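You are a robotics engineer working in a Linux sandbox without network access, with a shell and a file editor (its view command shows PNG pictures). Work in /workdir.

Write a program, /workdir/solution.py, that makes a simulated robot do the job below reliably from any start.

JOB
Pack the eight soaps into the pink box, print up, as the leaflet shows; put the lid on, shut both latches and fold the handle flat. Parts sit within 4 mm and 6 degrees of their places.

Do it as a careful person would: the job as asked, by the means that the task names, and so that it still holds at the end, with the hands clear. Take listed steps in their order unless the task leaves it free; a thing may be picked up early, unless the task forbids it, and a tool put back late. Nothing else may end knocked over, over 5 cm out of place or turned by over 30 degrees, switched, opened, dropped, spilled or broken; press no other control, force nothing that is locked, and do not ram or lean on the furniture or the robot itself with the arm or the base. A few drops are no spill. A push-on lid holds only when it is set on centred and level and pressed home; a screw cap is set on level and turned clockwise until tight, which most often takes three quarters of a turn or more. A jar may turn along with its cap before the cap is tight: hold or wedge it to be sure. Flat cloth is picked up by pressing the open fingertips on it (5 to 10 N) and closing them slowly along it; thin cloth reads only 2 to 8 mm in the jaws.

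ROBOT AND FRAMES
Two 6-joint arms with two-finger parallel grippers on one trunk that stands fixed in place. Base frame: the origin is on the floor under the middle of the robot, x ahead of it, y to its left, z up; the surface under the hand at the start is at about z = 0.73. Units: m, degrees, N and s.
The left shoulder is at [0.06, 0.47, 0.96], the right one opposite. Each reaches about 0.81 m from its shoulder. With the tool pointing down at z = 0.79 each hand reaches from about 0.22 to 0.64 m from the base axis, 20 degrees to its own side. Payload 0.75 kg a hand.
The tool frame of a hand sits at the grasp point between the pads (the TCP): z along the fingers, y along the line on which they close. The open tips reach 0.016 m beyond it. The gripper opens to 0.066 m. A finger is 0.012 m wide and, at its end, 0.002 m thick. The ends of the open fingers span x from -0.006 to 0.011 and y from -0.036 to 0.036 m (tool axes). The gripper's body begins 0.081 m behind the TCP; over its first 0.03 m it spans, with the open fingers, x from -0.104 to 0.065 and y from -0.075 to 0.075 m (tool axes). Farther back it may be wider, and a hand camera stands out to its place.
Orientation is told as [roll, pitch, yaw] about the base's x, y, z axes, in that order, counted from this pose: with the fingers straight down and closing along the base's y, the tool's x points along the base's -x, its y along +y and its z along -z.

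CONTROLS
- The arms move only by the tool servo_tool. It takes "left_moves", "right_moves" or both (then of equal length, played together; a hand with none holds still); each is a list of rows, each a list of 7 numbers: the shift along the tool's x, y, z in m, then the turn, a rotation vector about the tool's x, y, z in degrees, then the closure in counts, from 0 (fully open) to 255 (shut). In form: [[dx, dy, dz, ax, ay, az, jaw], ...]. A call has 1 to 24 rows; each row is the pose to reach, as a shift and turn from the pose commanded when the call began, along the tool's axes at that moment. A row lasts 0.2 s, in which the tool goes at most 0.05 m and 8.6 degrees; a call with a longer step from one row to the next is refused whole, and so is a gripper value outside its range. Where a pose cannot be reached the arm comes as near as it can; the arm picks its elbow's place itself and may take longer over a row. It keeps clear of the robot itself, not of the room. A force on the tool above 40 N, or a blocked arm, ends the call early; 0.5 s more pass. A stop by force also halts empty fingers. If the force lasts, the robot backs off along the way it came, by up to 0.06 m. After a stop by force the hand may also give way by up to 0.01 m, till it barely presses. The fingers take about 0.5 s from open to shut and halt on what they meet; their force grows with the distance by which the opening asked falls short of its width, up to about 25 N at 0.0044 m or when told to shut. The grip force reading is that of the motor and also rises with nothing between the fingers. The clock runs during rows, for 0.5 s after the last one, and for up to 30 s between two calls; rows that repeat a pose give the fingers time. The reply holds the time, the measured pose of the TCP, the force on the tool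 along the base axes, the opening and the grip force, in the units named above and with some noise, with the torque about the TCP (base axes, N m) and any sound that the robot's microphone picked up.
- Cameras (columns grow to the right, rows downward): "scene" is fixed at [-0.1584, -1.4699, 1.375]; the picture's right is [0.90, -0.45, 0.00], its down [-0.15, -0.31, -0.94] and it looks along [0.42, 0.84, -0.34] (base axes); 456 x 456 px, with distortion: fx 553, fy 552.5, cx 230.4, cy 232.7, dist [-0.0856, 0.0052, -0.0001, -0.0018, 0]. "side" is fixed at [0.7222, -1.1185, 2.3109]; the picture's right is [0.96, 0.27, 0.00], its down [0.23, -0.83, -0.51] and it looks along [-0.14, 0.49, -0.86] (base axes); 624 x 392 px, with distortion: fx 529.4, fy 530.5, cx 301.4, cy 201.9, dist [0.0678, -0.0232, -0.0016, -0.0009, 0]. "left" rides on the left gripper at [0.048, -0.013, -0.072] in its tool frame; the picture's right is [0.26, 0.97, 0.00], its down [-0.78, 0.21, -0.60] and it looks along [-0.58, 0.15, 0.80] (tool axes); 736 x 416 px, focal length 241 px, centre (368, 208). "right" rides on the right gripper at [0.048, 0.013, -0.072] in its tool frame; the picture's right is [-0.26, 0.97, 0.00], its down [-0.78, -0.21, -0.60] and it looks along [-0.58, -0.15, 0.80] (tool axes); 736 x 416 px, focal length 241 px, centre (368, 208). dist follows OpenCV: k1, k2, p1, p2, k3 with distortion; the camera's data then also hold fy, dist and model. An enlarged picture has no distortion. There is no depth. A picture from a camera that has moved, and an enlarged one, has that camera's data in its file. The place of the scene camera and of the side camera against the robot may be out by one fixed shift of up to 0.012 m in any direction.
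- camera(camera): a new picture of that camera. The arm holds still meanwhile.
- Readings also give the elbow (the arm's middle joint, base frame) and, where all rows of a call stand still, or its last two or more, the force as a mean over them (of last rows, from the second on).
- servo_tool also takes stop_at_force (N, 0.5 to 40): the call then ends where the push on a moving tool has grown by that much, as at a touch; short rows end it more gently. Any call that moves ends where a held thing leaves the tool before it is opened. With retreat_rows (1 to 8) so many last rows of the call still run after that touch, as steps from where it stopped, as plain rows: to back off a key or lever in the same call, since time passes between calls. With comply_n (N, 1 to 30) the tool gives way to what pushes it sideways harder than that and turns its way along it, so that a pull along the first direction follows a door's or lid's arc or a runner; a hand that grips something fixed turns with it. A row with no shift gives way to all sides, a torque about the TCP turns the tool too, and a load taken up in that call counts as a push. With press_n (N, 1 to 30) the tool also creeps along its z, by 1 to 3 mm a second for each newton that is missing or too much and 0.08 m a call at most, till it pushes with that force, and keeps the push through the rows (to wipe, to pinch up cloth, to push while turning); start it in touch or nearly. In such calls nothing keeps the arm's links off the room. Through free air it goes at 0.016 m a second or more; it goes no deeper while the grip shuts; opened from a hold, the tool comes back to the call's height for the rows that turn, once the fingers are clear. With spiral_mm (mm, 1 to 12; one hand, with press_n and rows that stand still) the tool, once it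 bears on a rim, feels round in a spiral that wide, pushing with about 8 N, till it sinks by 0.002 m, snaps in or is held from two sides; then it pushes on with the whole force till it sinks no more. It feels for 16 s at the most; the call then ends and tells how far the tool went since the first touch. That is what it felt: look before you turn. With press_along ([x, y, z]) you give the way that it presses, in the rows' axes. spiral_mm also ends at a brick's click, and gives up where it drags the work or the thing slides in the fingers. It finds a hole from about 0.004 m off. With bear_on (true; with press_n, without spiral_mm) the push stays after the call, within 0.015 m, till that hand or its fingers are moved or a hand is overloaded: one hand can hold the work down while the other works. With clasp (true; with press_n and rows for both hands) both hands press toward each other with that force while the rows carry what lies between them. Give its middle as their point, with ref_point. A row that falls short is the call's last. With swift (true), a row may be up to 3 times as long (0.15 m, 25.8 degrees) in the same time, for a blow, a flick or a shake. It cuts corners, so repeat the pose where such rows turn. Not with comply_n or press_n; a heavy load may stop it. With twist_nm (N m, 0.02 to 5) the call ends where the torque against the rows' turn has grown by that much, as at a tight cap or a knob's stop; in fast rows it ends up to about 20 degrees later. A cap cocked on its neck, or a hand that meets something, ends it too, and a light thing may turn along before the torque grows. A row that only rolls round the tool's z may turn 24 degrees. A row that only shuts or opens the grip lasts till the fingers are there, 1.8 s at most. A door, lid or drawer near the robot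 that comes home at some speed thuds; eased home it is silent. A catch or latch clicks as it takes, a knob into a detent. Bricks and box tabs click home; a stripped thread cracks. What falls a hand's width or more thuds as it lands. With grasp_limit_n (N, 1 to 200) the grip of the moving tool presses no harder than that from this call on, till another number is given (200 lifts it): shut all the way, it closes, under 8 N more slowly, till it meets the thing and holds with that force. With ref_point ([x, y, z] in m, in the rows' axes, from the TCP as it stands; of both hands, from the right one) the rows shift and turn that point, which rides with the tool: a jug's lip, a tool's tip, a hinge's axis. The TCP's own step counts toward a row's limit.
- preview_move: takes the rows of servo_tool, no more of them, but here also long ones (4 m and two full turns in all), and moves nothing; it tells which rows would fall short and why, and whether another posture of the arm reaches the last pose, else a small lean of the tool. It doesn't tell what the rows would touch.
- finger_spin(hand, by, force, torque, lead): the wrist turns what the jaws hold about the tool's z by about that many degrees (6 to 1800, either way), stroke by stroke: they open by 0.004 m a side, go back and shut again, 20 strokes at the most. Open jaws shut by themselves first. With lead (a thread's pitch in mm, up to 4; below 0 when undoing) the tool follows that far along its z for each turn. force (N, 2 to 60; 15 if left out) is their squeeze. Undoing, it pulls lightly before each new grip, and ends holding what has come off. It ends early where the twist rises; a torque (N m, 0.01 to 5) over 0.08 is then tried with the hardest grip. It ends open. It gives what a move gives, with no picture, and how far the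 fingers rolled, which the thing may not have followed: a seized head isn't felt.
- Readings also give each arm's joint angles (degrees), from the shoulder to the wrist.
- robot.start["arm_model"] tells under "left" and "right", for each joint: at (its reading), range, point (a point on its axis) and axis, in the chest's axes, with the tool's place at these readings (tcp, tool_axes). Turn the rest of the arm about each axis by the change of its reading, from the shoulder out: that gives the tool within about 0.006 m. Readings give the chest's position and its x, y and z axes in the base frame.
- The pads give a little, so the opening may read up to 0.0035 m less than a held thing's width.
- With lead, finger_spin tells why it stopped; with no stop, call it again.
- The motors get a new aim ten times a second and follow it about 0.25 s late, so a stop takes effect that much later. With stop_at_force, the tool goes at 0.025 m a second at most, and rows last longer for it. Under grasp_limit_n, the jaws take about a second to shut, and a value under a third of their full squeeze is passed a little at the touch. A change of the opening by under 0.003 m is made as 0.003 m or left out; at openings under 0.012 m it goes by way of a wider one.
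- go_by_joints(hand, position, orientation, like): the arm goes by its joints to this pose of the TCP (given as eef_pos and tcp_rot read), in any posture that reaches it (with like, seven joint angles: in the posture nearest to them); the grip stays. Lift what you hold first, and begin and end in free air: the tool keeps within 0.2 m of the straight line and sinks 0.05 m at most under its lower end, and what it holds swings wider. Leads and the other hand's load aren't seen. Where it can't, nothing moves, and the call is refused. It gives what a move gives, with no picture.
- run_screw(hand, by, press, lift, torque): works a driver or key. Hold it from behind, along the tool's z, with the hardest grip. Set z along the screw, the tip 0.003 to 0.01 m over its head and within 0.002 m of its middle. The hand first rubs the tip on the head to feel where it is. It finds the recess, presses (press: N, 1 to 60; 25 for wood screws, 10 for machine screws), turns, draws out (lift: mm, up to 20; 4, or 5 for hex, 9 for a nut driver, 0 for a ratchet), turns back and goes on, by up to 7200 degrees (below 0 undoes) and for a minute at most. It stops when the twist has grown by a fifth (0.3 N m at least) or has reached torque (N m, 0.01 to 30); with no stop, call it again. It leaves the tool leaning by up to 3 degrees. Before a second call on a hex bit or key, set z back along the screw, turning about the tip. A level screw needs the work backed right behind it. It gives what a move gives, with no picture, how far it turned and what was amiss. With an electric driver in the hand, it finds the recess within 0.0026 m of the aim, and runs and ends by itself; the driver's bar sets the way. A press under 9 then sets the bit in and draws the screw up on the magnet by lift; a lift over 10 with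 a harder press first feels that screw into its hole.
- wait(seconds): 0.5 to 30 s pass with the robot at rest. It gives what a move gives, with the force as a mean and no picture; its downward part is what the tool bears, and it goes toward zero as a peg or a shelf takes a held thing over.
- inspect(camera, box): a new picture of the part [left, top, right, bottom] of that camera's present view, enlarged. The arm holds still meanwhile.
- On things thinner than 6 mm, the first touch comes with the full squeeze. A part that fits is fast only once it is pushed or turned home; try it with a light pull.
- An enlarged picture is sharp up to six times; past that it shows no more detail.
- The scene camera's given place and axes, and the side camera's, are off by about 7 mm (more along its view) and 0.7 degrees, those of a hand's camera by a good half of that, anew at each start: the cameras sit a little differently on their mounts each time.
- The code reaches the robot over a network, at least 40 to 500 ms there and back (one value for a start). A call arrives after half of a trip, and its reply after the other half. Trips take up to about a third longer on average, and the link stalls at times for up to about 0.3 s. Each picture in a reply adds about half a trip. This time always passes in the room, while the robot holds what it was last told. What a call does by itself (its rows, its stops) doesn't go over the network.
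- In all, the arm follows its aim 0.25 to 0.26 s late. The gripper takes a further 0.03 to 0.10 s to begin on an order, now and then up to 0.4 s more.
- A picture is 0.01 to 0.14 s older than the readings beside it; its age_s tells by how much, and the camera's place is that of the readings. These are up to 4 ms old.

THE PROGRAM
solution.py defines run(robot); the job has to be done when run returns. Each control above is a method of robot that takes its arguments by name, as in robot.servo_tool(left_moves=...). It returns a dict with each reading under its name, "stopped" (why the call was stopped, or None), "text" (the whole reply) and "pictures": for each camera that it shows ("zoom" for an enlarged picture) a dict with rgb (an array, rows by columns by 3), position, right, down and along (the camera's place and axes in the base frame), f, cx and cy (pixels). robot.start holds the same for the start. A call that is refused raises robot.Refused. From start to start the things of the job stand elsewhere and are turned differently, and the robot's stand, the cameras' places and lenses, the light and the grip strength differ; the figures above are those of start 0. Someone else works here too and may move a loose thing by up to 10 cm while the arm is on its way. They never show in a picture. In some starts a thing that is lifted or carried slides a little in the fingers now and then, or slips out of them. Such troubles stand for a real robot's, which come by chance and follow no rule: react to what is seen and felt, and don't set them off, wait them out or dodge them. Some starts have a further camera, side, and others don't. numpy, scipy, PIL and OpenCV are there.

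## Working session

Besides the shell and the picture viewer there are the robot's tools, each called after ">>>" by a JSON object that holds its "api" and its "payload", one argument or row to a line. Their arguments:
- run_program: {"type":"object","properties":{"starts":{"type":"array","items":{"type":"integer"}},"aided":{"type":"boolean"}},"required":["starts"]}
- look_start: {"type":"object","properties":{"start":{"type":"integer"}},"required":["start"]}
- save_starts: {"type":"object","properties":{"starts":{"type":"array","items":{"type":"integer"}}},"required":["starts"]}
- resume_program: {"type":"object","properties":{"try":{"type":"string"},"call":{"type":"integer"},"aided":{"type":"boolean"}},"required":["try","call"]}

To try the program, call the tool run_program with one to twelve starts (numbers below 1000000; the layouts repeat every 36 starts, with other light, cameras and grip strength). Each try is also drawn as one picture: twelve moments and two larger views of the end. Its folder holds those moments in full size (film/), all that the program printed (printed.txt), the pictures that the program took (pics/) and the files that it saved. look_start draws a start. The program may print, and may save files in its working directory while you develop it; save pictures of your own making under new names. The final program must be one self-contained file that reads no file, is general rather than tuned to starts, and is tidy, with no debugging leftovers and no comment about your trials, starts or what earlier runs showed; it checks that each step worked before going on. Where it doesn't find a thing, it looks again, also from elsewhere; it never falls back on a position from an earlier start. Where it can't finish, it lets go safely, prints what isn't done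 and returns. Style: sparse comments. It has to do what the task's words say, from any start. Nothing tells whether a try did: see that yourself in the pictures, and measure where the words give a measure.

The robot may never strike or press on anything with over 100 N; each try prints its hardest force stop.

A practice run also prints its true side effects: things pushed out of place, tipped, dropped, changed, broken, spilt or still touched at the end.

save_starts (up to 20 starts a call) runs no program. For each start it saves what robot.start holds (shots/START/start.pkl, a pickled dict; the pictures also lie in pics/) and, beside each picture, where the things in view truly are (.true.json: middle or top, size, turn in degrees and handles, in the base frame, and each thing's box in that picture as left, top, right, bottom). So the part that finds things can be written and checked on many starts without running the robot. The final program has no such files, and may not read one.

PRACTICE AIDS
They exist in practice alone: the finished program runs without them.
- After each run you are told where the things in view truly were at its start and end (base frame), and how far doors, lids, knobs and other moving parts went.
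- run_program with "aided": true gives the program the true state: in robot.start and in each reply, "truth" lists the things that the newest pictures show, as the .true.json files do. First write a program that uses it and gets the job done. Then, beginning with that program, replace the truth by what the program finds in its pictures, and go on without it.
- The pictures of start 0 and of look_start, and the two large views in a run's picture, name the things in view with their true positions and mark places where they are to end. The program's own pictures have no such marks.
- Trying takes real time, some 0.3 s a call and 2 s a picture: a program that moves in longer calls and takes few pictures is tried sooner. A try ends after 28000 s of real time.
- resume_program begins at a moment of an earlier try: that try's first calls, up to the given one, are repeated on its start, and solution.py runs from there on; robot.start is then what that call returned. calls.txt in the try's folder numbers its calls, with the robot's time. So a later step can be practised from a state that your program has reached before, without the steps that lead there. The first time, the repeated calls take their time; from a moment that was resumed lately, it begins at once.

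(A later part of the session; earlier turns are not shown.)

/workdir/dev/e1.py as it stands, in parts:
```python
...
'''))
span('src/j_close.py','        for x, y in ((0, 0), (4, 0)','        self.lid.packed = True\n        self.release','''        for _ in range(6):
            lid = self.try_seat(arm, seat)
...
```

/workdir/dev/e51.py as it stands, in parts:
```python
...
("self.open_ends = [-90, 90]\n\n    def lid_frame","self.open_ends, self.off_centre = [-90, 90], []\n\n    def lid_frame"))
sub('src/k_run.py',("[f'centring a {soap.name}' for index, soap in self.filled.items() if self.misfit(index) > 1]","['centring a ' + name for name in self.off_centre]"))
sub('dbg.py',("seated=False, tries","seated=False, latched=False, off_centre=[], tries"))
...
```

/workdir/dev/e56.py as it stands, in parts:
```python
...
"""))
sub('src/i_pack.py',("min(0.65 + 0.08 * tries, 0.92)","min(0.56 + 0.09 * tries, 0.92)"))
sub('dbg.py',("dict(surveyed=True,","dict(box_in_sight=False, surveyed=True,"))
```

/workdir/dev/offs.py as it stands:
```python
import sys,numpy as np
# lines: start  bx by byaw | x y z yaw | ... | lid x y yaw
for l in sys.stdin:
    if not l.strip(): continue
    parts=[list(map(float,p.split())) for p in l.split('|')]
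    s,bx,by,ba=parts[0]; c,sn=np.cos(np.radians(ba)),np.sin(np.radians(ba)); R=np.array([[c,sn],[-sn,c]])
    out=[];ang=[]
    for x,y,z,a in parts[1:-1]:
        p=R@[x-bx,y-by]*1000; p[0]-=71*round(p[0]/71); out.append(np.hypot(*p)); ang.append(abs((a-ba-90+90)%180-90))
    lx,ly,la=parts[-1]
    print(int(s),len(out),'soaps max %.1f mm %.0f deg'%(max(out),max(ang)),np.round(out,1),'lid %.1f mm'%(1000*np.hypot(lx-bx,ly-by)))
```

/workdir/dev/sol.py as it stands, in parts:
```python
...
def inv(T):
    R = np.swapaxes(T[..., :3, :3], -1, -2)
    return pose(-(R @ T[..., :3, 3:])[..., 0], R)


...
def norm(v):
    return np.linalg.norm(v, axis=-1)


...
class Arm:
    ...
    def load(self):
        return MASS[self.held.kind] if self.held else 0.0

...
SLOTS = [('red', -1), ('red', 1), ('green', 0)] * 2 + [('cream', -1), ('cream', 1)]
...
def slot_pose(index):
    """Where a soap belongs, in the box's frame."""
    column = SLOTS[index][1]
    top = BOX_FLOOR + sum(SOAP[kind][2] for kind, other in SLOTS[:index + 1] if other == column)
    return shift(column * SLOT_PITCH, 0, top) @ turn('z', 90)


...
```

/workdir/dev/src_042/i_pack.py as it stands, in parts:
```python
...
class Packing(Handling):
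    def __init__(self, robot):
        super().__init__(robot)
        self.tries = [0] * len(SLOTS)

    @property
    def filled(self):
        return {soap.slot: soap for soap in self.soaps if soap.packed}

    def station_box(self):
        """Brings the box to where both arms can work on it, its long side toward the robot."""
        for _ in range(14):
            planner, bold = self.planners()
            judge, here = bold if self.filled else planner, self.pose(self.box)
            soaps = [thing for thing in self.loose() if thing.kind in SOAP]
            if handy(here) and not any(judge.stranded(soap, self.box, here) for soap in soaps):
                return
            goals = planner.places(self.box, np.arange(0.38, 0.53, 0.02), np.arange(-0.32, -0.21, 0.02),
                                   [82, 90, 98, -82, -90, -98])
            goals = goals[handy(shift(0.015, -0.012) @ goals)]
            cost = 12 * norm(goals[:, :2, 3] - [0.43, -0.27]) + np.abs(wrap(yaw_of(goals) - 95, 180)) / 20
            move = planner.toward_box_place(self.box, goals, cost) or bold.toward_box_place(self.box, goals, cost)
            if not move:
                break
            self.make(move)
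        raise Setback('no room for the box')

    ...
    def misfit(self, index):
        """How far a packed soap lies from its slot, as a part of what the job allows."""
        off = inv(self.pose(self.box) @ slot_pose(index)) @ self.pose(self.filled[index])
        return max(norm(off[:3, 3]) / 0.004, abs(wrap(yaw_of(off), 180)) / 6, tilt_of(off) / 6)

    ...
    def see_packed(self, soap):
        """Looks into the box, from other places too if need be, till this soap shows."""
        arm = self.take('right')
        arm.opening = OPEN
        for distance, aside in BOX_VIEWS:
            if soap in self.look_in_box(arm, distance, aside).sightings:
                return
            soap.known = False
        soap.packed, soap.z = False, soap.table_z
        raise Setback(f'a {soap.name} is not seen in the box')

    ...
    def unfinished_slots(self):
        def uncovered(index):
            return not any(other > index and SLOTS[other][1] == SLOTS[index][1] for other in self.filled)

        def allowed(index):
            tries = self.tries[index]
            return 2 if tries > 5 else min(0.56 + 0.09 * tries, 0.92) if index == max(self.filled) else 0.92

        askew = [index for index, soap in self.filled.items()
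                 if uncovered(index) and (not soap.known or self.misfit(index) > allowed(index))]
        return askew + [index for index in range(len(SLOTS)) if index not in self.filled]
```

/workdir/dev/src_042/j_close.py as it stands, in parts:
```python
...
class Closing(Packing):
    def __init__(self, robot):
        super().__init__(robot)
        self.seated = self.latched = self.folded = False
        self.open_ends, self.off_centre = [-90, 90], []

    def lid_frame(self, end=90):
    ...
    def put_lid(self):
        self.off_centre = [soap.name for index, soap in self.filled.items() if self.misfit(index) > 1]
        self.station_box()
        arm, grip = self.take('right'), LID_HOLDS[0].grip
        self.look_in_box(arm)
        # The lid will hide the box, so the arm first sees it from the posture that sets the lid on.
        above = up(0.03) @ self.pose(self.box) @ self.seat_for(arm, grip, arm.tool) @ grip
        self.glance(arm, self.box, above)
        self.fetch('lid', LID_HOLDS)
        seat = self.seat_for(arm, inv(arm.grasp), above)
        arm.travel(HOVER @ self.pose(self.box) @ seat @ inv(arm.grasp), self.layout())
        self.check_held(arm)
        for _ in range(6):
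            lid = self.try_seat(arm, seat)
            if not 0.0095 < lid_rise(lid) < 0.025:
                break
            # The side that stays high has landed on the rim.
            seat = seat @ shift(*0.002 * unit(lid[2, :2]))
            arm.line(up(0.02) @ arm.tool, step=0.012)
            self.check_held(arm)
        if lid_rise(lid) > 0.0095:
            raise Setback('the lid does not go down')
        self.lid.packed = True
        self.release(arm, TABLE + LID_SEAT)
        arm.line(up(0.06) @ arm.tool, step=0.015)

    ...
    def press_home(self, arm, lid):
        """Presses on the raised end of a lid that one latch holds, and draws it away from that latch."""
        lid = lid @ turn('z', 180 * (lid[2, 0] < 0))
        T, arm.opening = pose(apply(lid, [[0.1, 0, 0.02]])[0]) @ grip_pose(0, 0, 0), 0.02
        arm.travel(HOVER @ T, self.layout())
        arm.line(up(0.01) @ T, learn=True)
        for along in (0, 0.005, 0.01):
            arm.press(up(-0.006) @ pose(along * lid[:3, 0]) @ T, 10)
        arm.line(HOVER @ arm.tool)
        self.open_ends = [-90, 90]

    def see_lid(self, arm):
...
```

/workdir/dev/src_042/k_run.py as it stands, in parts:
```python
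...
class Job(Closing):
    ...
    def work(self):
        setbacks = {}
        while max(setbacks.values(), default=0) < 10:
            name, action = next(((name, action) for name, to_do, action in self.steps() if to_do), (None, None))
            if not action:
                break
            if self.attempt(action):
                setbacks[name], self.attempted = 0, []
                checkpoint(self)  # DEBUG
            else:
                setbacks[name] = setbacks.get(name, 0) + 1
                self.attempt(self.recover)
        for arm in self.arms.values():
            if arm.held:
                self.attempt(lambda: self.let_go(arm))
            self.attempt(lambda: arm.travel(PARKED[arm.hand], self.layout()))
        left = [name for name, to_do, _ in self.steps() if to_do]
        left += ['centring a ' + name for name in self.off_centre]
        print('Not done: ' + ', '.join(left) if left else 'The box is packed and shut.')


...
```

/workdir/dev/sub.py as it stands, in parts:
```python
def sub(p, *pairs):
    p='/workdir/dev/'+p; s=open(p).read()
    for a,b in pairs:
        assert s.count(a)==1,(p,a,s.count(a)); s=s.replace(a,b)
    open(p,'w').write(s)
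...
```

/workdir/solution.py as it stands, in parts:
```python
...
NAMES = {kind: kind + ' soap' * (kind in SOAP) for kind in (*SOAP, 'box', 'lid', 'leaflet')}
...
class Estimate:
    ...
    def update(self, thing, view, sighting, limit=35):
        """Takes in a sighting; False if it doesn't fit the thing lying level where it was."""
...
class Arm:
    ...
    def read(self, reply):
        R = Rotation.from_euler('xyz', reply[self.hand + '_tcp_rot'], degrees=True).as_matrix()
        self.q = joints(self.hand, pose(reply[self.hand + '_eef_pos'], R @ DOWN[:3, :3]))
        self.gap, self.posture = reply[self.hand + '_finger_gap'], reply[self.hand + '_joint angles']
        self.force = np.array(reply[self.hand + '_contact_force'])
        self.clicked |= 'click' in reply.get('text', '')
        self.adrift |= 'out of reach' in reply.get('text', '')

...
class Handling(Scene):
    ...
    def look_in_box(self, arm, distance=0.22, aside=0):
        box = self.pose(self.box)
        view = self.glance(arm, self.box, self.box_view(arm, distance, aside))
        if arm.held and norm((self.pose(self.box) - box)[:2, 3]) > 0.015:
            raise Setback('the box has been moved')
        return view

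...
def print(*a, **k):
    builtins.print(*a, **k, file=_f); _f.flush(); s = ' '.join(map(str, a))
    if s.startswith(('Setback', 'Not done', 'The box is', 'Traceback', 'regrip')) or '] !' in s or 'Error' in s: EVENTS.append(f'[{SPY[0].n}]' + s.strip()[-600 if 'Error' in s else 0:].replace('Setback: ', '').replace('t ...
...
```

```bash
cd /workdir && cp dev/solution_044.py solution.py && cd dev && cat > t93.py <<'EOF'
# estimated offset of each packed soap: when last seen, and at the last picture before the lid is fetched
import pickle,sys,glob
from sol import *
np.set_printoptions(suppress=True, precision=1, linewidth=190)
drift=[]
for d in sorted(sum((glob.glob(f'/workdir/runs/{r}_start*') for r in sys.argv[1:]),[])):
    LOG=[l for l in pickle.load(open(d+'/log.pkl','rb')) if 'seen' in l]
    def packed(l):
        E=l['poses'][0][1]; out={}
        for i in range(8):
            for k,(kind,T,known) in enumerate(l['poses']):
                o=(inv(E@slot_pose(i))@T)[:3,3]
                if kind==SLOTS[i][0] and norm(o)<0.012: out[i]=(k,norm(o)*1000)
        return out
    full=[j for j,l in enumerate(LOG) if len(packed(l))==8 and not l['load']]
    if not full: continue
    j=full[min(1,len(full)-1)]; end=packed(LOG[j])
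    for i,(k,o) in end.items():
        seen=[l for l in LOG[:j+1] if any(s[0]==k for s in l['seen']) and i in packed(l)]
        if not seen: continue
        then=packed(seen[-1])[i][1]; drift.append((i,then,o))
        if o>2.9: print(d[-12:],'slot',i,'last seen at',seen[-1]['n'],'%.1f mm -> %.1f mm at'%(then,o),LOG[j]['n'])
drift=np.array(drift)
for i in range(8):
    m=drift[drift[:,0]==i]; print(i,len(m),'max when seen %.1f  max before lid %.1f  largest drift %.1f'%(m[:,1].max(),m[:,2].max(),np.abs(m[:,2]-m[:,1]).max()))
EOF
python t93.py 028 029 035 037 040 045; cat replay.py | head -30
```

```text
029_start222 slot 0 last seen at 189 3.0 mm -> 3.0 mm at 442
035_start261 slot 7 last seen at 397 4.5 mm -> 4.4 mm at 400
0 59 max when seen 3.0  max before lid 3.0  largest drift 1.4
1 59 max when seen 2.5  max before lid 2.4  largest drift 0.7
2 59 max when seen 1.8  max before lid 1.8  largest drift 0.3
3 59 max when seen 2.8  max before lid 2.6  largest drift 0.2
4 59 max when seen 1.9  max before lid 2.0  largest drift 0.2
5 59 max when seen 1.5  max before lid 1.5  largest drift 0.0
6 59 max when seen 2.3  max before lid 2.3  largest drift 0.0
7 59 max when seen 4.5  max before lid 4.4  largest drift 0.1
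from lg import *
import sol
from types import SimpleNamespace as NS
def true_box(e):
    b=[t for t in e['truth'] if t['name']=='storage box']
    if not b: return None
    T=flat(*b[0]['centre'][:2],b[0]['yaw']); return T@turn('z',180*((inv(T)@e['poses'][0][1])[0,0]<0))
def prepare(r):
    f=f'/tmp/rp_{r}.pkl'
    if os.path.exists(f): return pickle.load(open(f,'rb'))
    L=list(load(r).values()); last=None
    for e in L:
        Bt=true_box(e); last=e['Bt']=last if Bt is None else Bt; e['test']=None
        if e['hand']=='right' and e['load'] in(.202,.28,.165) and e['grasp'] is not None:
            S=e['cam']@inv(e['mount'])@e['grasp']; h={.202:.035,.28:.044,.165:.03}[e['load']]; c=(S@up(-h/2))[:3,3]; est=apply(inv(e['poses'][0][1]),[c])[0]
            if abs(est[0])<.12 and abs(est[1])<.07:
                if est[2]>.2 and not any(s[0]==0 for s in e['seen']):
                    v=view(e); v.hide(apply(inv(e['mount'])@e['grasp'],BODY['red']),5); s=see_outline(v,inv(e['cam'])@e['poses'][0][1],box_edges)
                    if s: e['seen'].append((0,s.T,s.information,s.match,s.seen))
                if est[2]<.12:
                    s=min([t for t in e['truth'] if t['name']=='soap pack'],key=lambda t:norm(np.array(t['centre'])-c)); e['test']=(e['grasp']@up(-h/2),apply(inv(last),[s['centre']])[0])
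    pickle.dump(L,open(f,'wb')); return L
def replay(L,extra=None):
    E=Estimate(); things=[E.new_thing(k) for k,_,_ in L[0]['poses']]; out=[]; old=[None]*10
    for e in L:
        v=NS(hand=e['hand'],q=e['q'],load=e['load'],mount=e['mount']); E.follow(v.hand,v.q)
        for t in things: E.loosen(t,(.0001,.0001,.03))
        if e['test'] is not None:
            G,tr=e['test']; sl=np.r_[E.slots['right'],things[0].slots]; X=E.x[sl]+1e-5*np.eye(len(sl)+1)[:,1:]
            p=(inv(flat(*X[:,sol.ERRORS:].T))@sol.true_tool('right',v.q,X[:,:sol.ERRORS],v.load)@G)[:,:3,3]; J=(p[1:]-p[0]).T/1e-5
```

```bash
cd /workdir/dev && python - <<'EOF'
from sub import sub
sub('src/i_pack.py',
("""        self.tries = [0] * len(SLOTS)
""","""        self.tries, self.misfits = [0] * len(SLOTS), {}
"""),
("""    def station_box(self):
""","""    @property
    def uncovered(self):
        return [index for index in self.filled
                if not any(other > index and SLOTS[other][1] == SLOTS[index][1] for other in self.filled)]

    def station_box(self):
"""),
("""            if soap in self.look_in_box(arm, distance, aside).sightings:
                return
""","""            if soap in self.look_in_box(arm, distance, aside).sightings:
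                self.misfits.update({index: self.misfit(index) for index in self.uncovered})
                return
"""),
("""        def uncovered(index):
            return not any(other > index and SLOTS[other][1] == SLOTS[index][1] for other in self.filled)

""",""),
("""        askew = [index for index, soap in self.filled.items()
                 if uncovered(index) and (not soap.known or self.misfit(index) > allowed(index))]
""","""        askew = [index for index in self.uncovered
                 if not self.filled[index].known or self.misfit(index) > allowed(index)]
"""))
sub('src/j_close.py',
("        self.open_ends, self.off_centre = [-90, 90], []\n","        self.open_ends = [-90, 90]\n"),
("        self.off_centre = [soap.name for index, soap in self.filled.items() if self.misfit(index) > 1]\n",""))
sub('src/k_run.py',
("        left += ['centring a ' + name for name in self.off_centre]\n",
 "        left += ['centring a ' + NAMES[SLOTS[index][0]] for index, misfit in self.misfits.items() if misfit > 1]\n"))
EOF
cd .. && python dev/build.py && diff dev/solution_044.py solution.py; awk 'length>120' solution.py | wc -l; grep -c "DEBUG\|off_centre" solution.py; python -c "
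import importlib.util as u; s=u.spec_from_file_location('s','solution.py'); m=u.module_from_spec(s); s.loader.exec_module(m); print('imports', callable(m.run))"
```

```text
1903c1903
<         self.tries = [0] * len(SLOTS)
---
>         self.tries, self.misfits = [0] * len(SLOTS), {}
1908a1909,1913
>     @property
>     def uncovered(self):
>         return [index for index in self.filled
>                 if not any(other > index and SLOTS[other][1] == SLOTS[index][1] for other in self.filled)]
> 
1979a1985
>                 self.misfits.update({index: self.misfit(index) for index in self.uncovered})
2031,2033d2036
<         def uncovered(index):
<             return not any(other > index and SLOTS[other][1] == SLOTS[index][1] for other in self.filled)
< 
2038,2039c2041,2042
<         askew = [index for index, soap in self.filled.items()
<                  if uncovered(index) and (not soap.known or self.misfit(index) > allowed(index))]
---
>         askew = [index for index in self.uncovered
>                  if not self.filled[index].known or self.misfit(index) > allowed(index)]
2095c2098
<         self.open_ends, self.off_centre = [-90, 90], []
---
>         self.open_ends = [-90, 90]
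2124d2126
<         self.off_centre = [soap.name for index, soap in self.filled.items() if self.misfit(index) > 1]
2367c2369
<         left += ['centring a ' + name for name in self.off_centre]
---
>         left += ['centring a ' + NAMES[SLOTS[index][0]] for index, misfit in self.misfits.items() if misfit > 1]
0
0
imports True
```

>>> {"api": "run_program", "payload": {
  "starts": [20016,20021,20026,20031,20036,20041,20046,20051,20056,20061,20066,20071]
}}

```text
start 20016: the program ran to its end; ended at 922 s after 634 calls; force stops 0; side effects: none; picture: runs/046_start20016/film.png
truly, at the start (base frame, m): storage box middle [0.607, -0.239, 0.805], turned -43.0 degrees; soap pack middle [0.333, 0.2, 0.747], turned 78.0 degrees; soap pack middle [0.338, 0.059, 0.747], turned -73.0 degrees; soap pack middle [0.643, 0.22, 0.745], turned -110.0 degrees; soap pack middle [0.327, -0.117, 0.752], turned 87.0 degrees; soap pack middle [0.531, 0.224, 0.752], turned -99.0 degrees; soap pack middle [0.461, 0.044, 0.747], turned -79.0 degrees; soap pack middle [0.613, 0.039, 0.747], turned -75.0 degrees; soap pack middle [0.435, 0.21, 0.745], turned -105.0 degrees; soap box lid middle [0.479, -0.554, 0.741], turned -173.0 degrees; pink box left latch middle [0.494, -0.133, 0.841], turned to 168.0 degrees (shut 0.0, open 168.0)
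truly, at the end (base frame, m): storage box middle [0.474, -0.254, 0.805], turned -90.0 degrees; soap pack middle [0.474, -0.325, 0.75], turned 0.0 degrees; soap pack middle [0.474, -0.181, 0.75], turned 179.0 degrees; soap pack middle [0.474, -0.324, 0.818], turned 0.0 degrees; soap pack middle [0.473, -0.254, 0.799], turned 0.0 degrees; soap pack middle [0.473, -0.253, 0.755], turned -180.0 degrees; soap pack middle [0.474, -0.183, 0.785], turned 179.0 degrees; soap pack middle [0.473, -0.324, 0.785], turned 179.0 degrees; soap pack middle [0.476, -0.185, 0.818], turned 0.0 degrees; soap box lid middle [0.473, -0.253, 0.88], turned -90.0 degrees; pink box right latch middle [0.473, -0.417, 0.87], turned to 0.0 degrees (shut 0.0, open 168.0); soap lid carry handle middle [0.448, -0.253, 0.887], turned to -0.0 degrees (shut 0.0, open 90.0)
truly, parts that move: pink box left latch turns from 0 (shut) to 168 (open) degrees: 168 at the start, 0 to 168 on the way, 0 at the end; pink box right latch turns from 0 (shut) to 168 (open) degrees: 168 at the start, 0 to 168 on the way, 0 at the end; soap lid carry handle turns from 0 (shut) to 90 (open) degrees: 90 at the start, -0 to 90 on the way, -0 at the end
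Setback: a latch has not shut
The box is packed and shut.

start 20021: the program ran to its end; ended at 954 s after 611 calls; force stops 0; side effects: none; picture: runs/046_start20021/film.png
truly, at the start (base frame, m): storage box middle [0.554, -0.239, 0.805], turned 174.0 degrees; soap pack middle [0.293, 0.264, 0.747], turned -95.0 degrees; soap pack middle [0.485, -0.03, 0.747], turned 153.0 degrees; soap pack middle [0.585, 0.118, 0.745], turned -106.0 degrees; soap pack middle [0.321, -0.08, 0.752], turned -99.0 degrees; soap pack middle [0.468, 0.205, 0.752], turned -90.0 degrees; soap pack middle [0.378, 0.105, 0.747], turned -90.0 degrees; soap pack middle [0.278, 0.083, 0.747], turned 81.0 degrees; soap pack middle [0.383, 0.286, 0.745], turned -91.0 degrees; soap box lid middle [0.427, -0.563, 0.741], turned 174.0 degrees; pink box right latch middle [0.399, -0.223, 0.841], turned to 168.0 degrees (shut 0.0, open 168.0)
truly, at the end (base frame, m): storage box middle [0.482, -0.259, 0.805], turned -84.0 degrees; soap pack middle [0.475, -0.189, 0.785], turned 6.0 degrees; soap pack middle [0.489, -0.33, 0.785], turned 6.0 degrees; soap pack middle [0.488, -0.329, 0.818], turned -174.0 degrees; soap pack middle [0.481, -0.259, 0.755], turned 6.0 degrees; soap pack middle [0.481, -0.259, 0.799], turned -175.0 degrees; soap pack middle [0.475, -0.187, 0.75], turned 7.0 degrees; soap pack middle [0.475, -0.189, 0.818], turned 6.0 degrees; soap box lid middle [0.481, -0.259, 0.88], turned -84.0 degrees; pink box right latch middle [0.498, -0.422, 0.87], turned to 0.0 degrees (shut 0.0, open 168.0); soap lid carry handle middle [0.456, -0.262, 0.887], turned to -0.0 degrees (shut 0.0, open 90.0)
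truly, parts that move: pink box right latch turns from 0 (shut) to 168 (open) degrees: 168 at the start, -0 to 168 on the way, 0 at the end; soap lid carry handle turns from 0 (shut) to 90 (open) degrees: 90 at the start, -0 to 92 on the way, -0 at the end; pink box left latch turns from 0 (shut) to 168 (open) degrees: 168 at the start, -0 to 168 on the way, 0 at the end
Setback: stopped in row 8 (right hand): the held thing left the tool; the commanded pose is now the measured one
Setback: the green soap lies elsewhere
Setback: stopped in row 8 (left hand): the held thing left the tool; the commanded pose is now the measured one
The box is packed and shut.

start 20026: the program ran to its end; ended at 1175 s after 644 calls; force stops 0; side effects: none; picture: runs/046_start20026/film.png
truly, at the start (base frame, m): storage box middle [0.629, -0.281, 0.805], turned 156.0 degrees; soap pack middle [0.326, 0.3, 0.747], turned 68.0 degrees; soap pack middle [0.361, -0.26, 0.747], turned -118.0 degrees; soap pack middle [0.629, 0.251, 0.745], turned -111.0 degrees; soap pack middle [0.357, -0.076, 0.752], turned -8.0 degrees; soap pack middle [0.523, 0.21, 0.752], turned 85.0 degrees; soap pack middle [0.473, 0.066, 0.747], turned -77.0 degrees; soap pack middle [0.599, 0.022, 0.747], turned -40.0 degrees; soap pack middle [0.431, 0.26, 0.745], turned -102.0 degrees; soap box lid middle [0.531, -0.622, 0.741], turned -163.0 degrees; pink box right latch middle [0.487, -0.218, 0.841], turned to 168.0 degrees (shut 0.0, open 168.0)
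truly, at the end (base frame, m): storage box middle [0.433, -0.299, 0.805], turned 95.0 degrees; soap pack middle [0.44, -0.371, 0.75], turned -175.0 degrees; soap pack middle [0.428, -0.23, 0.75], turned 5.0 degrees; soap pack middle [0.441, -0.37, 0.818], turned 5.0 degrees; soap pack middle [0.433, -0.299, 0.799], turned -175.0 degrees; soap pack middle [0.432, -0.3, 0.755], turned -174.0 degrees; soap pack middle [0.428, -0.23, 0.785], turned -175.0 degrees; soap pack middle [0.439, -0.369, 0.785], turned 6.0 degrees; soap pack middle [0.427, -0.23, 0.818], turned 6.0 degrees; soap box lid middle [0.434, -0.3, 0.88], turned -85.0 degrees; pink box left latch middle [0.448, -0.462, 0.87], turned to 0.0 degrees (shut 0.0, open 168.0); soap lid carry handle middle [0.409, -0.303, 0.887], turned to -0.0 degrees (shut 0.0, open 90.0)
truly, parts that move: pink box right latch turns from 0 (shut) to 168 (open) degrees: 168 at the start, -0 to 168 on the way, 0 at the end; soap lid carry handle turns from 0 (shut) to 90 (open) degrees: 90 at the start, -0 to 92 on the way, -0 at the end; pink box left latch turns from 0 (shut) to 168 (open) degrees: 168 at the start, -0 to 168 on the way, 0 at the end
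The box is packed and shut.

start 20031: the program ran to its end; ended at 1095 s after 671 calls; force stops 0; side effects: none; picture: runs/046_start20031/film.png
truly, at the start (base frame, m): storage box middle [0.452, -0.234, 0.805], turned 15.0 degrees; soap pack middle [0.297, 0.239, 0.747], turned -98.0 degrees; soap pack middle [0.498, -0.029, 0.747], turned 10.0 degrees; soap pack middle [0.647, 0.282, 0.745], turned 81.0 degrees; soap pack middle [0.283, 0.039, 0.752], turned -100.0 degrees; soap pack middle [0.497, 0.258, 0.752], turned -140.0 degrees; soap pack middle [0.386, 0.038, 0.747], turned -88.0 degrees; soap pack middle [0.628, 0.052, 0.747], turned -103.0 degrees; soap pack middle [0.383, 0.17, 0.745], turned -94.0 degrees; soap box lid middle [0.569, -0.6, 0.741], turned -36.0 degrees; pink box left latch middle [0.301, -0.274, 0.841], turned to 168.0 degrees (shut 0.0, open 168.0)
truly, at the end (base frame, m): storage box middle [0.46, -0.235, 0.805], turned 96.0 degrees; soap pack middle [0.468, -0.307, 0.785], turned 6.0 degrees; soap pack middle [0.453, -0.165, 0.818], turned 7.0 degrees; soap pack middle [0.46, -0.235, 0.755], turned -173.0 degrees; soap pack middle [0.46, -0.236, 0.799], turned 7.0 degrees; soap pack middle [0.454, -0.164, 0.75], turned -174.0 degrees; soap pack middle [0.452, -0.165, 0.785], turned 6.0 degrees; soap pack middle [0.468, -0.306, 0.818], turned 7.0 degrees; soap box lid middle [0.461, -0.234, 0.88], turned 96.0 degrees; pink box left latch middle [0.479, -0.397, 0.87], turned to 0.0 degrees (shut 0.0, open 168.0); soap lid carry handle middle [0.486, -0.231, 0.887], turned to -0.0 degrees (shut 0.0, open 90.0)
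truly, parts that move: pink box left latch turns from 0 (shut) to 168 (open) degrees: 168 at the start, -0 to 168 on the way, 0 at the end; soap lid carry handle turns from 0 (shut) to 90 (open) degrees: 90 at the start, -0 to 92 on the way, -0 at the end; pink box right latch turns from 0 (shut) to 168 (open) degrees: 168 at the start, -0 to 168 on the way, 0 at the end
Setback: the green soap is not where it was
The box is packed and shut.

start 20036: the program ran to its end; ended at 994 s after 651 calls; force stops 0; side effects: none; picture: runs/046_start20036/film.png
truly, at the start (base frame, m): storage box middle [0.433, -0.252, 0.805], turned -154.0 degrees; soap pack middle [0.24, 0.259, 0.747], turned -120.0 degrees; soap pack middle [0.414, 0.066, 0.747], turned -88.0 degrees; soap pack middle [0.517, 0.195, 0.745], turned -102.0 degrees; soap pack middle [0.243, 0.035, 0.752], turned 88.0 degrees; soap pack middle [0.422, 0.214, 0.752], turned -87.0 degrees; soap pack middle [0.327, 0.039, 0.747], turned -92.0 degrees; soap pack middle [0.527, 0.061, 0.747], turned -153.0 degrees; soap pack middle [0.336, 0.205, 0.745], turned -91.0 degrees; soap box lid middle [0.401, -0.593, 0.741], turned 30.0 degrees; pink box right latch middle [0.293, -0.32, 0.841], turned to 168.0 degrees (shut 0.0, open 168.0); leaflet middle [0.73, 0.176, 0.863], turned -96.0 degrees
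truly, at the end (base frame, m): storage box middle [0.408, -0.266, 0.805], turned 98.0 degrees; soap pack middle [0.418, -0.335, 0.785], turned -172.0 degrees; soap pack middle [0.398, -0.195, 0.75], turned 6.0 degrees; soap pack middle [0.398, -0.196, 0.818], turned 8.0 degrees; soap pack middle [0.408, -0.266, 0.755], turned -171.0 degrees; soap pack middle [0.407, -0.264, 0.799], turned -171.0 degrees; soap pack middle [0.417, -0.336, 0.75], turned -173.0 degrees; soap pack middle [0.418, -0.335, 0.818], turned -172.0 degrees; soap box lid middle [0.407, -0.265, 0.88], turned 98.0 degrees; pink box left latch middle [0.431, -0.427, 0.87], turned to 0.0 degrees (shut 0.0, open 168.0); soap lid carry handle middle [0.431, -0.261, 0.887], turned to -0.0 degrees (shut 0.0, open 90.0)
truly, parts that move: pink box right latch turns from 0 (shut) to 168 (open) degrees: 168 at the start, -0 to 168 on the way, 0 at the end; soap lid carry handle turns from 0 (shut) to 90 (open) degrees: 90 at the start, -0 to 92 on the way, -0 at the end; pink box left latch turns from 0 (shut) to 168 (open) degrees: 168 at the start, -0 to 168 on the way, 0 at the end
Setback: a latch has not shut
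The box is packed and shut.

start 20041: the program ran to its end; ended at 934 s after 597 calls; force stops 0; side effects: none; picture: runs/046_start20041/film.png
truly, at the start (base frame, m): storage box middle [0.448, -0.143, 0.805], turned -87.0 degrees; soap pack middle [0.284, 0.295, 0.747], turned -93.0 degrees; soap pack middle [0.626, -0.173, 0.747], turned -108.0 degrees; soap pack middle [0.588, 0.29, 0.745], turned 93.0 degrees; soap pack middle [0.281, -0.032, 0.752], turned -80.0 degrees; soap pack middle [0.483, 0.37, 0.752], turned 91.0 degrees; soap pack middle [0.384, 0.108, 0.747], turned -103.0 degrees; soap pack middle [0.551, 0.153, 0.747], turned 165.0 degrees; soap pack middle [0.364, 0.288, 0.745], turned -87.0 degrees; soap box lid middle [0.494, -0.556, 0.741], turned 24.0 degrees; pink box right latch middle [0.455, -0.298, 0.841], turned to 168.0 degrees (shut 0.0, open 168.0); pink box left latch middle [0.441, 0.013, 0.841], turned to 168.0 degrees (shut 0.0, open 168.0)
truly, at the end (base frame, m): storage box middle [0.412, -0.268, 0.805], turned 99.0 degrees; soap pack middle [0.423, -0.337, 0.785], turned 9.0 degrees; soap pack middle [0.4, -0.198, 0.785], turned 10.0 degrees; soap pack middle [0.401, -0.199, 0.818], turned 10.0 degrees; soap pack middle [0.412, -0.267, 0.755], turned -170.0 degrees; soap pack middle [0.411, -0.269, 0.799], turned -170.0 degrees; soap pack middle [0.402, -0.197, 0.75], turned 10.0 degrees; soap pack middle [0.424, -0.337, 0.818], turned 10.0 degrees; soap box lid middle [0.41, -0.27, 0.88], turned 99.0 degrees; pink box left latch middle [0.438, -0.429, 0.87], turned to 0.0 degrees (shut 0.0, open 168.0); soap lid carry handle middle [0.434, -0.265, 0.887], turned to -0.0 degrees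 (shut 0.0, open 90.0)
truly, parts that move: pink box right latch turns from 0 (shut) to 168 (open) degrees: 168 at the start, 0 to 168 on the way, 0 at the end; pink box left latch turns from 0 (shut) to 168 (open) degrees: 168 at the start, 0 to 168 on the way, 0 at the end; soap lid carry handle turns from 0 (shut) to 90 (open) degrees: 90 at the start, -0 to 92 on the way, -0 at the end
The box is packed and shut.

start 20046: the program ran to its end; ended at 967 s after 629 calls; force stops 0; side effects: none; picture: runs/046_start20046/film.png
truly, at the start (base frame, m): storage box middle [0.426, -0.258, 0.805], turned -87.0 degrees; soap pack middle [0.295, 0.207, 0.747], turned -104.0 degrees; soap pack middle [0.487, 0.003, 0.747], turned -91.0 degrees; soap pack middle [0.56, 0.28, 0.745], turned 100.0 degrees; soap pack middle [0.278, 0.018, 0.752], turned -86.0 degrees; soap pack middle [0.466, 0.182, 0.752], turned 91.0 degrees; soap pack middle [0.363, -0.007, 0.747], turned -84.0 degrees; soap pack middle [0.595, -0.055, 0.747], turned -106.0 degrees; soap pack middle [0.384, 0.158, 0.745], turned -91.0 degrees; soap box lid middle [0.425, -0.579, 0.741], turned 8.0 degrees; pink box left latch middle [0.419, -0.103, 0.841], turned to 168.0 degrees (shut 0.0, open 168.0); pink box right latch middle [0.433, -0.414, 0.841], turned to 168.0 degrees (shut 0.0, open 168.0)
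truly, at the end (base frame, m): storage box middle [0.423, -0.255, 0.805], turned -88.0 degrees; soap pack middle [0.421, -0.186, 0.75], turned -177.0 degrees; soap pack middle [0.425, -0.326, 0.785], turned -178.0 degrees; soap pack middle [0.421, -0.185, 0.818], turned 3.0 degrees; soap pack middle [0.422, -0.257, 0.755], turned -177.0 degrees; soap pack middle [0.422, -0.256, 0.799], turned -177.0 degrees; soap pack middle [0.425, -0.327, 0.75], turned -178.0 degrees; soap pack middle [0.42, -0.186, 0.785], turned -177.0 degrees; soap pack middle [0.426, -0.326, 0.818], turned 3.0 degrees; soap box lid middle [0.424, -0.256, 0.88], turned 92.0 degrees; pink box right latch middle [0.43, -0.418, 0.87], turned to 0.0 degrees (shut 0.0, open 168.0); soap lid carry handle middle [0.449, -0.254, 0.887], turned to -0.0 degrees (shut 0.0, open 90.0)
truly, parts that move: pink box left latch turns from 0 (shut) to 168 (open) degrees: 168 at the start, 0 to 168 on the way, 0 at the end; pink box right latch turns from 0 (shut) to 168 (open) degrees: 168 at the start, -0 to 168 on the way, 0 at the end; soap lid carry handle turns from 0 (shut) to 90 (open) degrees: 90 at the start, -0 to 92 on the way, -0 at the end
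Setback: the red soap lies elsewhere
The box is packed and shut.

start 20051: the program ran to its end; ended at 1188 s after 666 calls; force stops 0; side effects: none; picture: runs/046_start20051/film.png
truly, at the start (base frame, m): storage box middle [0.325, -0.233, 0.805], turned -88.0 degrees; soap pack middle [0.229, 0.176, 0.747], turned -91.0 degrees; soap pack middle [0.373, 0.046, 0.747], turned 91.0 degrees; soap pack middle [0.547, 0.309, 0.745], turned -118.0 degrees; soap pack middle [0.255, 0.033, 0.752], turned 81.0 degrees; soap pack middle [0.429, 0.271, 0.752], turned -105.0 degrees; soap pack middle [0.567, -0.188, 0.747], turned 92.0 degrees; soap pack middle [0.502, 0.002, 0.747], turned -101.0 degrees; soap pack middle [0.31, 0.176, 0.745], turned -91.0 degrees; soap box lid middle [0.426, -0.59, 0.741], turned -176.0 degrees; pink box left latch middle [0.321, -0.077, 0.841], turned to 168.0 degrees (shut 0.0, open 168.0); pink box right latch middle [0.329, -0.389, 0.841], turned to 168.0 degrees (shut 0.0, open 168.0); soap lid carry handle middle [0.426, -0.59, 0.773], turned to 90.0 degrees (shut 0.0, open 90.0); leaflet middle [0.743, 0.1, 0.863], turned -83.0 degrees
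truly, at the end (base frame, m): storage box middle [0.394, -0.254, 0.805], turned -83.0 degrees; soap pack middle [0.404, -0.324, 0.785], turned 7.0 degrees; soap pack middle [0.402, -0.325, 0.75], turned 8.0 degrees; soap pack middle [0.402, -0.325, 0.818], turned -172.0 degrees; soap pack middle [0.393, -0.255, 0.755], turned 7.0 degrees; soap pack middle [0.394, -0.254, 0.799], turned -172.0 degrees; soap pack middle [0.385, -0.184, 0.75], turned 7.0 degrees; soap pack middle [0.385, -0.184, 0.785], turned -174.0 degrees; soap pack middle [0.386, -0.184, 0.818], turned 7.0 degrees; soap box lid middle [0.394, -0.255, 0.88], turned -83.0 degrees; pink box right latch middle [0.414, -0.416, 0.87], turned to 0.0 degrees (shut 0.0, open 168.0); soap lid carry handle middle [0.369, -0.258, 0.887], turned to -0.0 degrees (shut 0.0, open 90.0)
truly, parts that move: pink box left latch turns from 0 (shut) to 168 (open) degrees: 168 at the start, -0 to 168 on the way, 0 at the end; pink box right latch turns from 0 (shut) to 168 (open) degrees: 168 at the start, 0 to 168 on the way, 0 at the end; soap lid carry handle turns from 0 (shut) to 90 (open) degrees: 90 at the start, -0 to 90 on the way, -0 at the end
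Setback: a finger landed on the green soap
The box is packed and shut.

start 20056: the program ran to its end; ended at 933 s after 544 calls; force stops 0; side effects: none; picture: runs/046_start20056/film.png
truly, at the start (base frame, m): storage box middle [0.468, -0.27, 0.805], turned 104.0 degrees; soap pack middle [0.291, 0.196, 0.747], turned -96.0 degrees; soap pack middle [0.477, -0.015, 0.747], turned -96.0 degrees; soap pack middle [0.586, 0.16, 0.745], turned -129.0 degrees; soap pack middle [0.302, 0.013, 0.752], turned 83.0 degrees; soap pack middle [0.482, 0.163, 0.752], turned -90.0 degrees; soap pack middle [0.386, 0.005, 0.747], turned -88.0 degrees; soap pack middle [0.581, 0.008, 0.747], turned -103.0 degrees; soap pack middle [0.378, 0.165, 0.745], turned -95.0 degrees; soap box lid middle [0.467, -0.631, 0.741], turned -176.0 degrees; pink box right latch middle [0.43, -0.119, 0.841], turned to 168.0 degrees (shut 0.0, open 168.0); pink box left latch middle [0.506, -0.421, 0.841], turned to 168.0 degrees (shut 0.0, open 168.0)
truly, at the end (base frame, m): storage box middle [0.47, -0.267, 0.805], turned 103.0 degrees; soap pack middle [0.454, -0.199, 0.785], turned -167.0 degrees; soap pack middle [0.485, -0.335, 0.75], turned -167.0 degrees; soap pack middle [0.486, -0.335, 0.818], turned -166.0 degrees; soap pack middle [0.47, -0.267, 0.755], turned 14.0 degrees; soap pack middle [0.469, -0.266, 0.799], turned -167.0 degrees; soap pack middle [0.454, -0.2, 0.75], turned -167.0 degrees; soap pack middle [0.487, -0.336, 0.785], turned -167.0 degrees; soap pack middle [0.455, -0.199, 0.818], turned 13.0 degrees; soap box lid middle [0.47, -0.267, 0.88], turned -77.0 degrees; pink box left latch middle [0.507, -0.425, 0.87], turned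 to 0.0 degrees (shut 0.0, open 168.0); soap lid carry handle middle [0.446, -0.273, 0.887], turned to -0.0 degrees (shut 0.0, open 90.0)
truly, parts that move: pink box right latch turns from 0 (shut) to 168 (open) degrees: 168 at the start, 0 to 168 on the way, 0 at the end; pink box left latch turns from 0 (shut) to 168 (open) degrees: 168 at the start, -0 to 168 on the way, 0 at the end; soap lid carry handle turns from 0 (shut) to 90 (open) degrees: 90 at the start, -0 to 90.3 on the way, -0 at the end
The box is packed and shut.

start 20061: the program ran to its end; ended at 958 s after 604 calls; force stops 0; side effects: none; picture: runs/046_start20061/film.png
truly, at the start (base frame, m): storage box middle [0.572, -0.27, 0.805], turned -179.0 degrees; soap pack middle [0.301, 0.121, 0.747], turned -84.0 degrees; soap pack middle [0.464, -0.001, 0.747], turned -87.0 degrees; soap pack middle [0.486, 0.145, 0.745], turned 92.0 degrees; soap pack middle [0.316, -0.146, 0.752], turned 38.0 degrees; soap pack middle [0.52, 0.291, 0.752], turned 5.0 degrees; soap pack middle [0.386, 0.005, 0.747], turned -88.0 degrees; soap pack middle [0.578, -0.018, 0.747], turned -123.0 degrees; soap pack middle [0.399, 0.228, 0.745], turned 97.0 degrees; soap box lid middle [0.488, -0.667, 0.741], turned -51.0 degrees; pink box right latch middle [0.416, -0.271, 0.841], turned to 168.0 degrees (shut 0.0, open 168.0)
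truly, at the end (base frame, m): storage box middle [0.451, -0.271, 0.805], turned -84.0 degrees; soap pack middle [0.443, -0.201, 0.785], turned -174.0 degrees; soap pack middle [0.458, -0.342, 0.75], turned -174.0 degrees; soap pack middle [0.443, -0.201, 0.818], turned 7.0 degrees; soap pack middle [0.45, -0.271, 0.755], turned -173.0 degrees; soap pack middle [0.45, -0.272, 0.799], turned 7.0 degrees; soap pack middle [0.444, -0.201, 0.75], turned -173.0 degrees; soap pack middle [0.458, -0.341, 0.785], turned 6.0 degrees; soap pack middle [0.458, -0.341, 0.818], turned -173.0 degrees; soap box lid middle [0.45, -0.271, 0.88], turned -84.0 degrees; pink box right latch middle [0.468, -0.434, 0.87], turned to 0.0 degrees (shut 0.0, open 168.0); soap lid carry handle middle [0.425, -0.274, 0.887], turned to -0.0 degrees (shut 0.0, open 90.0)
truly, parts that move: pink box right latch turns from 0 (shut) to 168 (open) degrees: 168 at the start, -0 to 168 on the way, 0 at the end; soap lid carry handle turns from 0 (shut) to 90 (open) degrees: 90 at the start, -0 to 90 on the way, -0 at the end; pink box left latch turns from 0 (shut) to 168 (open) degrees: 167.9 at the start, -0 to 167.9 on the way, 0 at the end
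Setback: stopped in row 8 (left hand): the held thing left the tool; the commanded pose is now the measured one
The box is packed and shut.

start 20066: the program ran to its end; ended at 996 s after 637 calls; force stops 0; side effects: none; picture: runs/046_start20066/film.png
truly, at the start (base frame, m): storage box middle [0.411, -0.313, 0.805], turned 177.0 degrees; soap pack middle [0.232, 0.173, 0.747], turned -94.0 degrees; soap pack middle [0.426, 0.032, 0.747], turned -81.0 degrees; soap pack middle [0.531, 0.154, 0.745], turned -87.0 degrees; soap pack middle [0.23, 0.017, 0.752], turned -80.0 degrees; soap pack middle [0.434, 0.193, 0.752], turned 89.0 degrees; soap pack middle [0.442, -0.114, 0.747], turned -119.0 degrees; soap pack middle [0.548, -0.041, 0.747], turned 92.0 degrees; soap pack middle [0.327, 0.141, 0.745], turned -92.0 degrees; soap box lid middle [0.49, -0.62, 0.741], turned 149.0 degrees; pink box right latch middle [0.255, -0.306, 0.841], turned to 168.0 degrees (shut 0.0, open 168.0); leaflet middle [0.717, 0.164, 0.863], turned -93.0 degrees
truly, at the end (base frame, m): storage box middle [0.415, -0.288, 0.805], turned 97.0 degrees; soap pack middle [0.423, -0.36, 0.785], turned 7.0 degrees; soap pack middle [0.406, -0.219, 0.785], turned 6.0 degrees; soap pack middle [0.424, -0.36, 0.818], turned -173.0 degrees; soap pack middle [0.415, -0.289, 0.799], turned 7.0 degrees; soap pack middle [0.416, -0.288, 0.755], turned 7.0 degrees; soap pack middle [0.423, -0.357, 0.75], turned 6.0 degrees; soap pack middle [0.408, -0.22, 0.818], turned 7.0 degrees; soap box lid middle [0.414, -0.289, 0.88], turned -83.0 degrees; pink box left latch middle [0.435, -0.45, 0.87], turned to 0.0 degrees (shut 0.0, open 168.0); soap lid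 carry handle middle [0.389, -0.293, 0.887], turned to -0.0 degrees (shut 0.0, open 90.0)
truly, parts that move: pink box right latch turns from 0 (shut) to 168 (open) degrees: 168 at the start, 0 to 168 on the way, 0 at the end; soap lid carry handle turns from 0 (shut) to 90 (open) degrees: 90 at the start, -0 to 92 on the way, -0 at the end; pink box left latch turns from 0 (shut) to 168 (open) degrees: 167.9 at the start, -0 to 168 on the way, 0 at the end
The box is packed and shut.

start 20071: the program ran to its end; ended at 1115 s after 803 calls; force stops 0; side effects: none; picture: runs/046_start20071/film.png
truly, at the start (base frame, m): storage box middle [0.489, -0.207, 0.805], turned -104.0 degrees; soap pack middle [0.386, 0.242, 0.747], turned 79.0 degrees; soap pack middle [0.572, 0.084, 0.747], turned -100.0 degrees; soap pack middle [0.695, 0.169, 0.745], turned -75.0 degrees; soap pack middle [0.386, 0.064, 0.752], turned -86.0 degrees; soap pack middle [0.576, 0.225, 0.752], turned -78.0 degrees; soap pack middle [0.473, 0.059, 0.747], turned -95.0 degrees; soap pack middle [0.686, -0.327, 0.747], turned -89.0 degrees; soap pack middle [0.485, 0.214, 0.745], turned -94.0 degrees; soap box lid middle [0.62, -0.621, 0.741], turned 114.0 degrees; pink box right latch middle [0.452, -0.358, 0.841], turned to 168.0 degrees (shut 0.0, open 168.0)
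truly, at the end (base frame, m): storage box middle [0.429, -0.277, 0.805], turned -83.0 degrees; soap pack middle [0.438, -0.346, 0.785], turned -173.0 degrees; soap pack middle [0.419, -0.205, 0.785], turned -173.0 degrees; soap pack middle [0.42, -0.207, 0.818], turned -173.0 degrees; soap pack middle [0.429, -0.276, 0.755], turned 8.0 degrees; soap pack middle [0.429, -0.276, 0.799], turned -173.0 degrees; soap pack middle [0.42, -0.205, 0.75], turned -172.0 degrees; soap pack middle [0.438, -0.347, 0.75], turned -173.0 degrees; soap pack middle [0.437, -0.346, 0.818], turned 7.0 degrees; soap box lid middle [0.429, -0.277, 0.88], turned 97.0 degrees; pink box right latch middle [0.449, -0.439, 0.87], turned to 0.0 degrees (shut 0.0, open 168.0); soap lid carry handle middle [0.454, -0.273, 0.887], turned to -0.0 degrees (shut 0.0, open 90.0)
truly, parts that move: pink box right latch turns from 0 (shut) to 168 (open) degrees: 168 at the start, -0 to 168 on the way, 0 at the end; soap lid carry handle turns from 0 (shut) to 90 (open) degrees: 90 at the start, -0 to 92 on the way, -0 at the end; pink box left latch turns from 0 (shut) to 168 (open) degrees: 168 at the start, -0 to 168 on the way, 0 at the end
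Setback: stopped in row 4 (left hand): the held thing left the tool; the commanded pose is now the measured one
Setback: stopped in row 8 (left hand): the held thing left the tool; the commanded pose is now the measured one
Setback: stopped in row 1 (left hand): the held thing left the tool; the commanded pose is now the measured one
Setback: stopped in row 6 (left hand): the held thing left the tool; the commanded pose is now the measured one
Setback: a latch has not shut
The box is packed and shut.
```

```bash
cd /workdir/dev && python offs.py <<'EOF'
20016 .474 -.254 -90|.474 -.325 0 0|.474 -.181 0 179|.474 -.324 0 0|.473 -.254 0 0|.473 -.253 0 -180|.474 -.183 0 179|.473 -.324 0 179|.476 -.185 0 0|.473 -.253 -90
20021 .482 -.259 -84|.475 -.189 0 6|.489 -.33 0 6|.488 -.329 0 -174|.481 -.259 0 6|.481 -.259 0 -175|.475 -.187 0 7|.475 -.189 0 6|.481 -.259 -84
20026 .433 -.299 95|.44 -.371 0 -175|.428 -.23 0 5|.441 -.37 0 5|.433 -.299 0 -175|.432 -.3 0 -174|.428 -.23 0 -175|.439 -.369 0 6|.427 -.23 0 6|.434 -.3 -85
20031 .46 -.235 96|.468 -.307 0 6|.453 -.165 0 7|.46 -.235 0 -173|.46 -.236 0 7|.454 -.164 0 -174|.452 -.165 0 6|.468 -.306 0 7|.461 -.234 96
20036 .408 -.266 98|.418 -.335 0 -172|.398 -.195 0 6|.398 -.196 0 8|.408 -.266 0 -171|.407 -.264 0 -171|.417 -.336 0 -173|.418 -.335 0 -172|.407 -.265 98
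20041 .412 -.268 99|.423 -.337 0 9|.4 -.198 0 10|.401 -.199 0 10|.412 -.267 0 -170|.411 -.269 0 -170|.402 -.197 0 10|.424 -.337 0 10|.41 -.27 99
20046 .423 -.255 -88|.421 -.186 0 -177|.425 -.326 0 -178|.421 -.185 0 3|.422 -.257 0 -177|.422 -.256 0 -177|.425 -.327 0 -178|.42 -.186 0 -177|.426 -.326 0 3|.424 -.256 92
20051 .394 -.254 -83|.404 -.324 0 7|.402 -.325 0 8|.402 -.325 0 -172|.393 -.255 0 7|.394 -.254 0 -172|.385 -.184 0 7|.385 -.184 0 -174|.386 -.184 0 7|.394 -.255 -83
20056 .47 -.267 103|.454 -.199 0 -167|.485 -.335 0 -167|.486 -.335 0 -166|.47 -.267 0 14|.469 -.266 0 -167|.454 -.2 0 -167|.487 -.336 0 -167|.455 -.199 0 13|.47 -.267 -77
20061 .451 -.271 -84|.443 -.201 0 -174|.458 -.342 0 -174|.443 -.201 0 7|.45 -.271 0 -173|.45 -.272 0 7|.444 -.201 0 -173|.458 -.341 0 6|.458 -.341 0 -173|.45 -.271 -84
20066 .415 -.288 97|.423 -.36 0 7|.406 -.219 0 6|.424 -.36 0 -173|.415 -.289 0 7|.416 -.288 0 7|.423 -.357 0 6|.408 -.22 0 7|.414 -.289 -83
20071 .429 -.277 -83|.438 -.346 0 -173|.419 -.205 0 -173|.42 -.207 0 -173|.429 -.276 0 8|.429 -.276 0 -173|.42 -.205 0 -172|.438 -.347 0 -173|.437 -.346 0 7|.429 -.277 97
EOF
cd ..; cmp solution.py runs/046_start20071/solution.py && echo same file
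python - <<'EOF'
import glob,cv2,numpy as np
P=[open(f).read() for f in glob.glob('runs/046_start*/printed.txt')]
for k in ('left the tool','has slipped','finger landed','latch has not','Not done'):
    print(k,sum(p.count(k) for p in P),'in',sum(k in p for p in P),'of',len(P))
tiles=[]
for d in sorted(glob.glob('runs/046_start*')):
    im=cv2.resize(cv2.imread(sorted(glob.glob(d+'/film/*.png'))[-1]),(330,330)); cv2.putText(im,d[-5:],(6,20),0,0.6,(0,255,255),2); tiles.append(im)
cv2.imwrite('pics/ends_046.png',np.vstack([np.hstack(tiles[i:i+4]) for i in (0,4,8)]))
EOF
```

```text
20016 8 soaps max 2.8 mm 1 deg [0.  2.  1.  1.  1.4 0.  1.4 2.8] lid 1.4 mm
20021 7 soaps max 1.5 mm 1 deg [0.7 0.6 1.5 1.  1.  1.5 0.7] lid 1.0 mm
20026 8 soaps max 2.1 mm 1 deg [1.5 2.1 1.8 0.  1.4 2.1 0.8 1.7] lid 1.4 mm
20031 7 soaps max 1.5 mm 1 deg [1.5 0.7 0.  1.  1.5 0.8 0.7] lid 1.4 mm
20036 7 soaps max 2.2 mm 2 deg [1.3 0.7 0.3 0.  2.2 0.9 1.3] lid 1.4 mm
20041 7 soaps max 1.4 mm 1 deg [1.1 0.9 1.1 1.  1.4 1.4 1.4] lid 2.8 mm
20046 8 soaps max 2.2 mm 1 deg [2.  0.5 1.1 2.2 1.4 1.1 2.  0.5] lid 1.4 mm
20051 8 soaps max 1.4 mm 1 deg [1.4 0.8 0.8 1.4 0.  0.6 0.6 0.8] lid 1.0 mm
20056 8 soaps max 2.2 mm 1 deg [1.2 1.5 1.2 0.  1.4 2.2 1.  1.5] lid 0.0 mm
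20061 8 soaps max 1.4 mm 1 deg [0.8 0.6 0.8 1.  1.4 0.7 0.7 0.7] lid 1.0 mm
20066 7 soaps max 3.0 mm 1 deg [1.7 1.5 1.6 1.  1.  1.6 3. ] lid 1.4 mm
20071 8 soaps max 2.0 mm 1 deg [1.5 2.  0.6 1.  1.  1.6 0.6 1.6] lid 0.0 mm
same file
left the tool 7 in 3 of 12
has slipped 0 in 0 of 12
finger landed 1 in 1 of 12
latch has not 3 in 3 of 12
Not done 0 in 0 of 12
```

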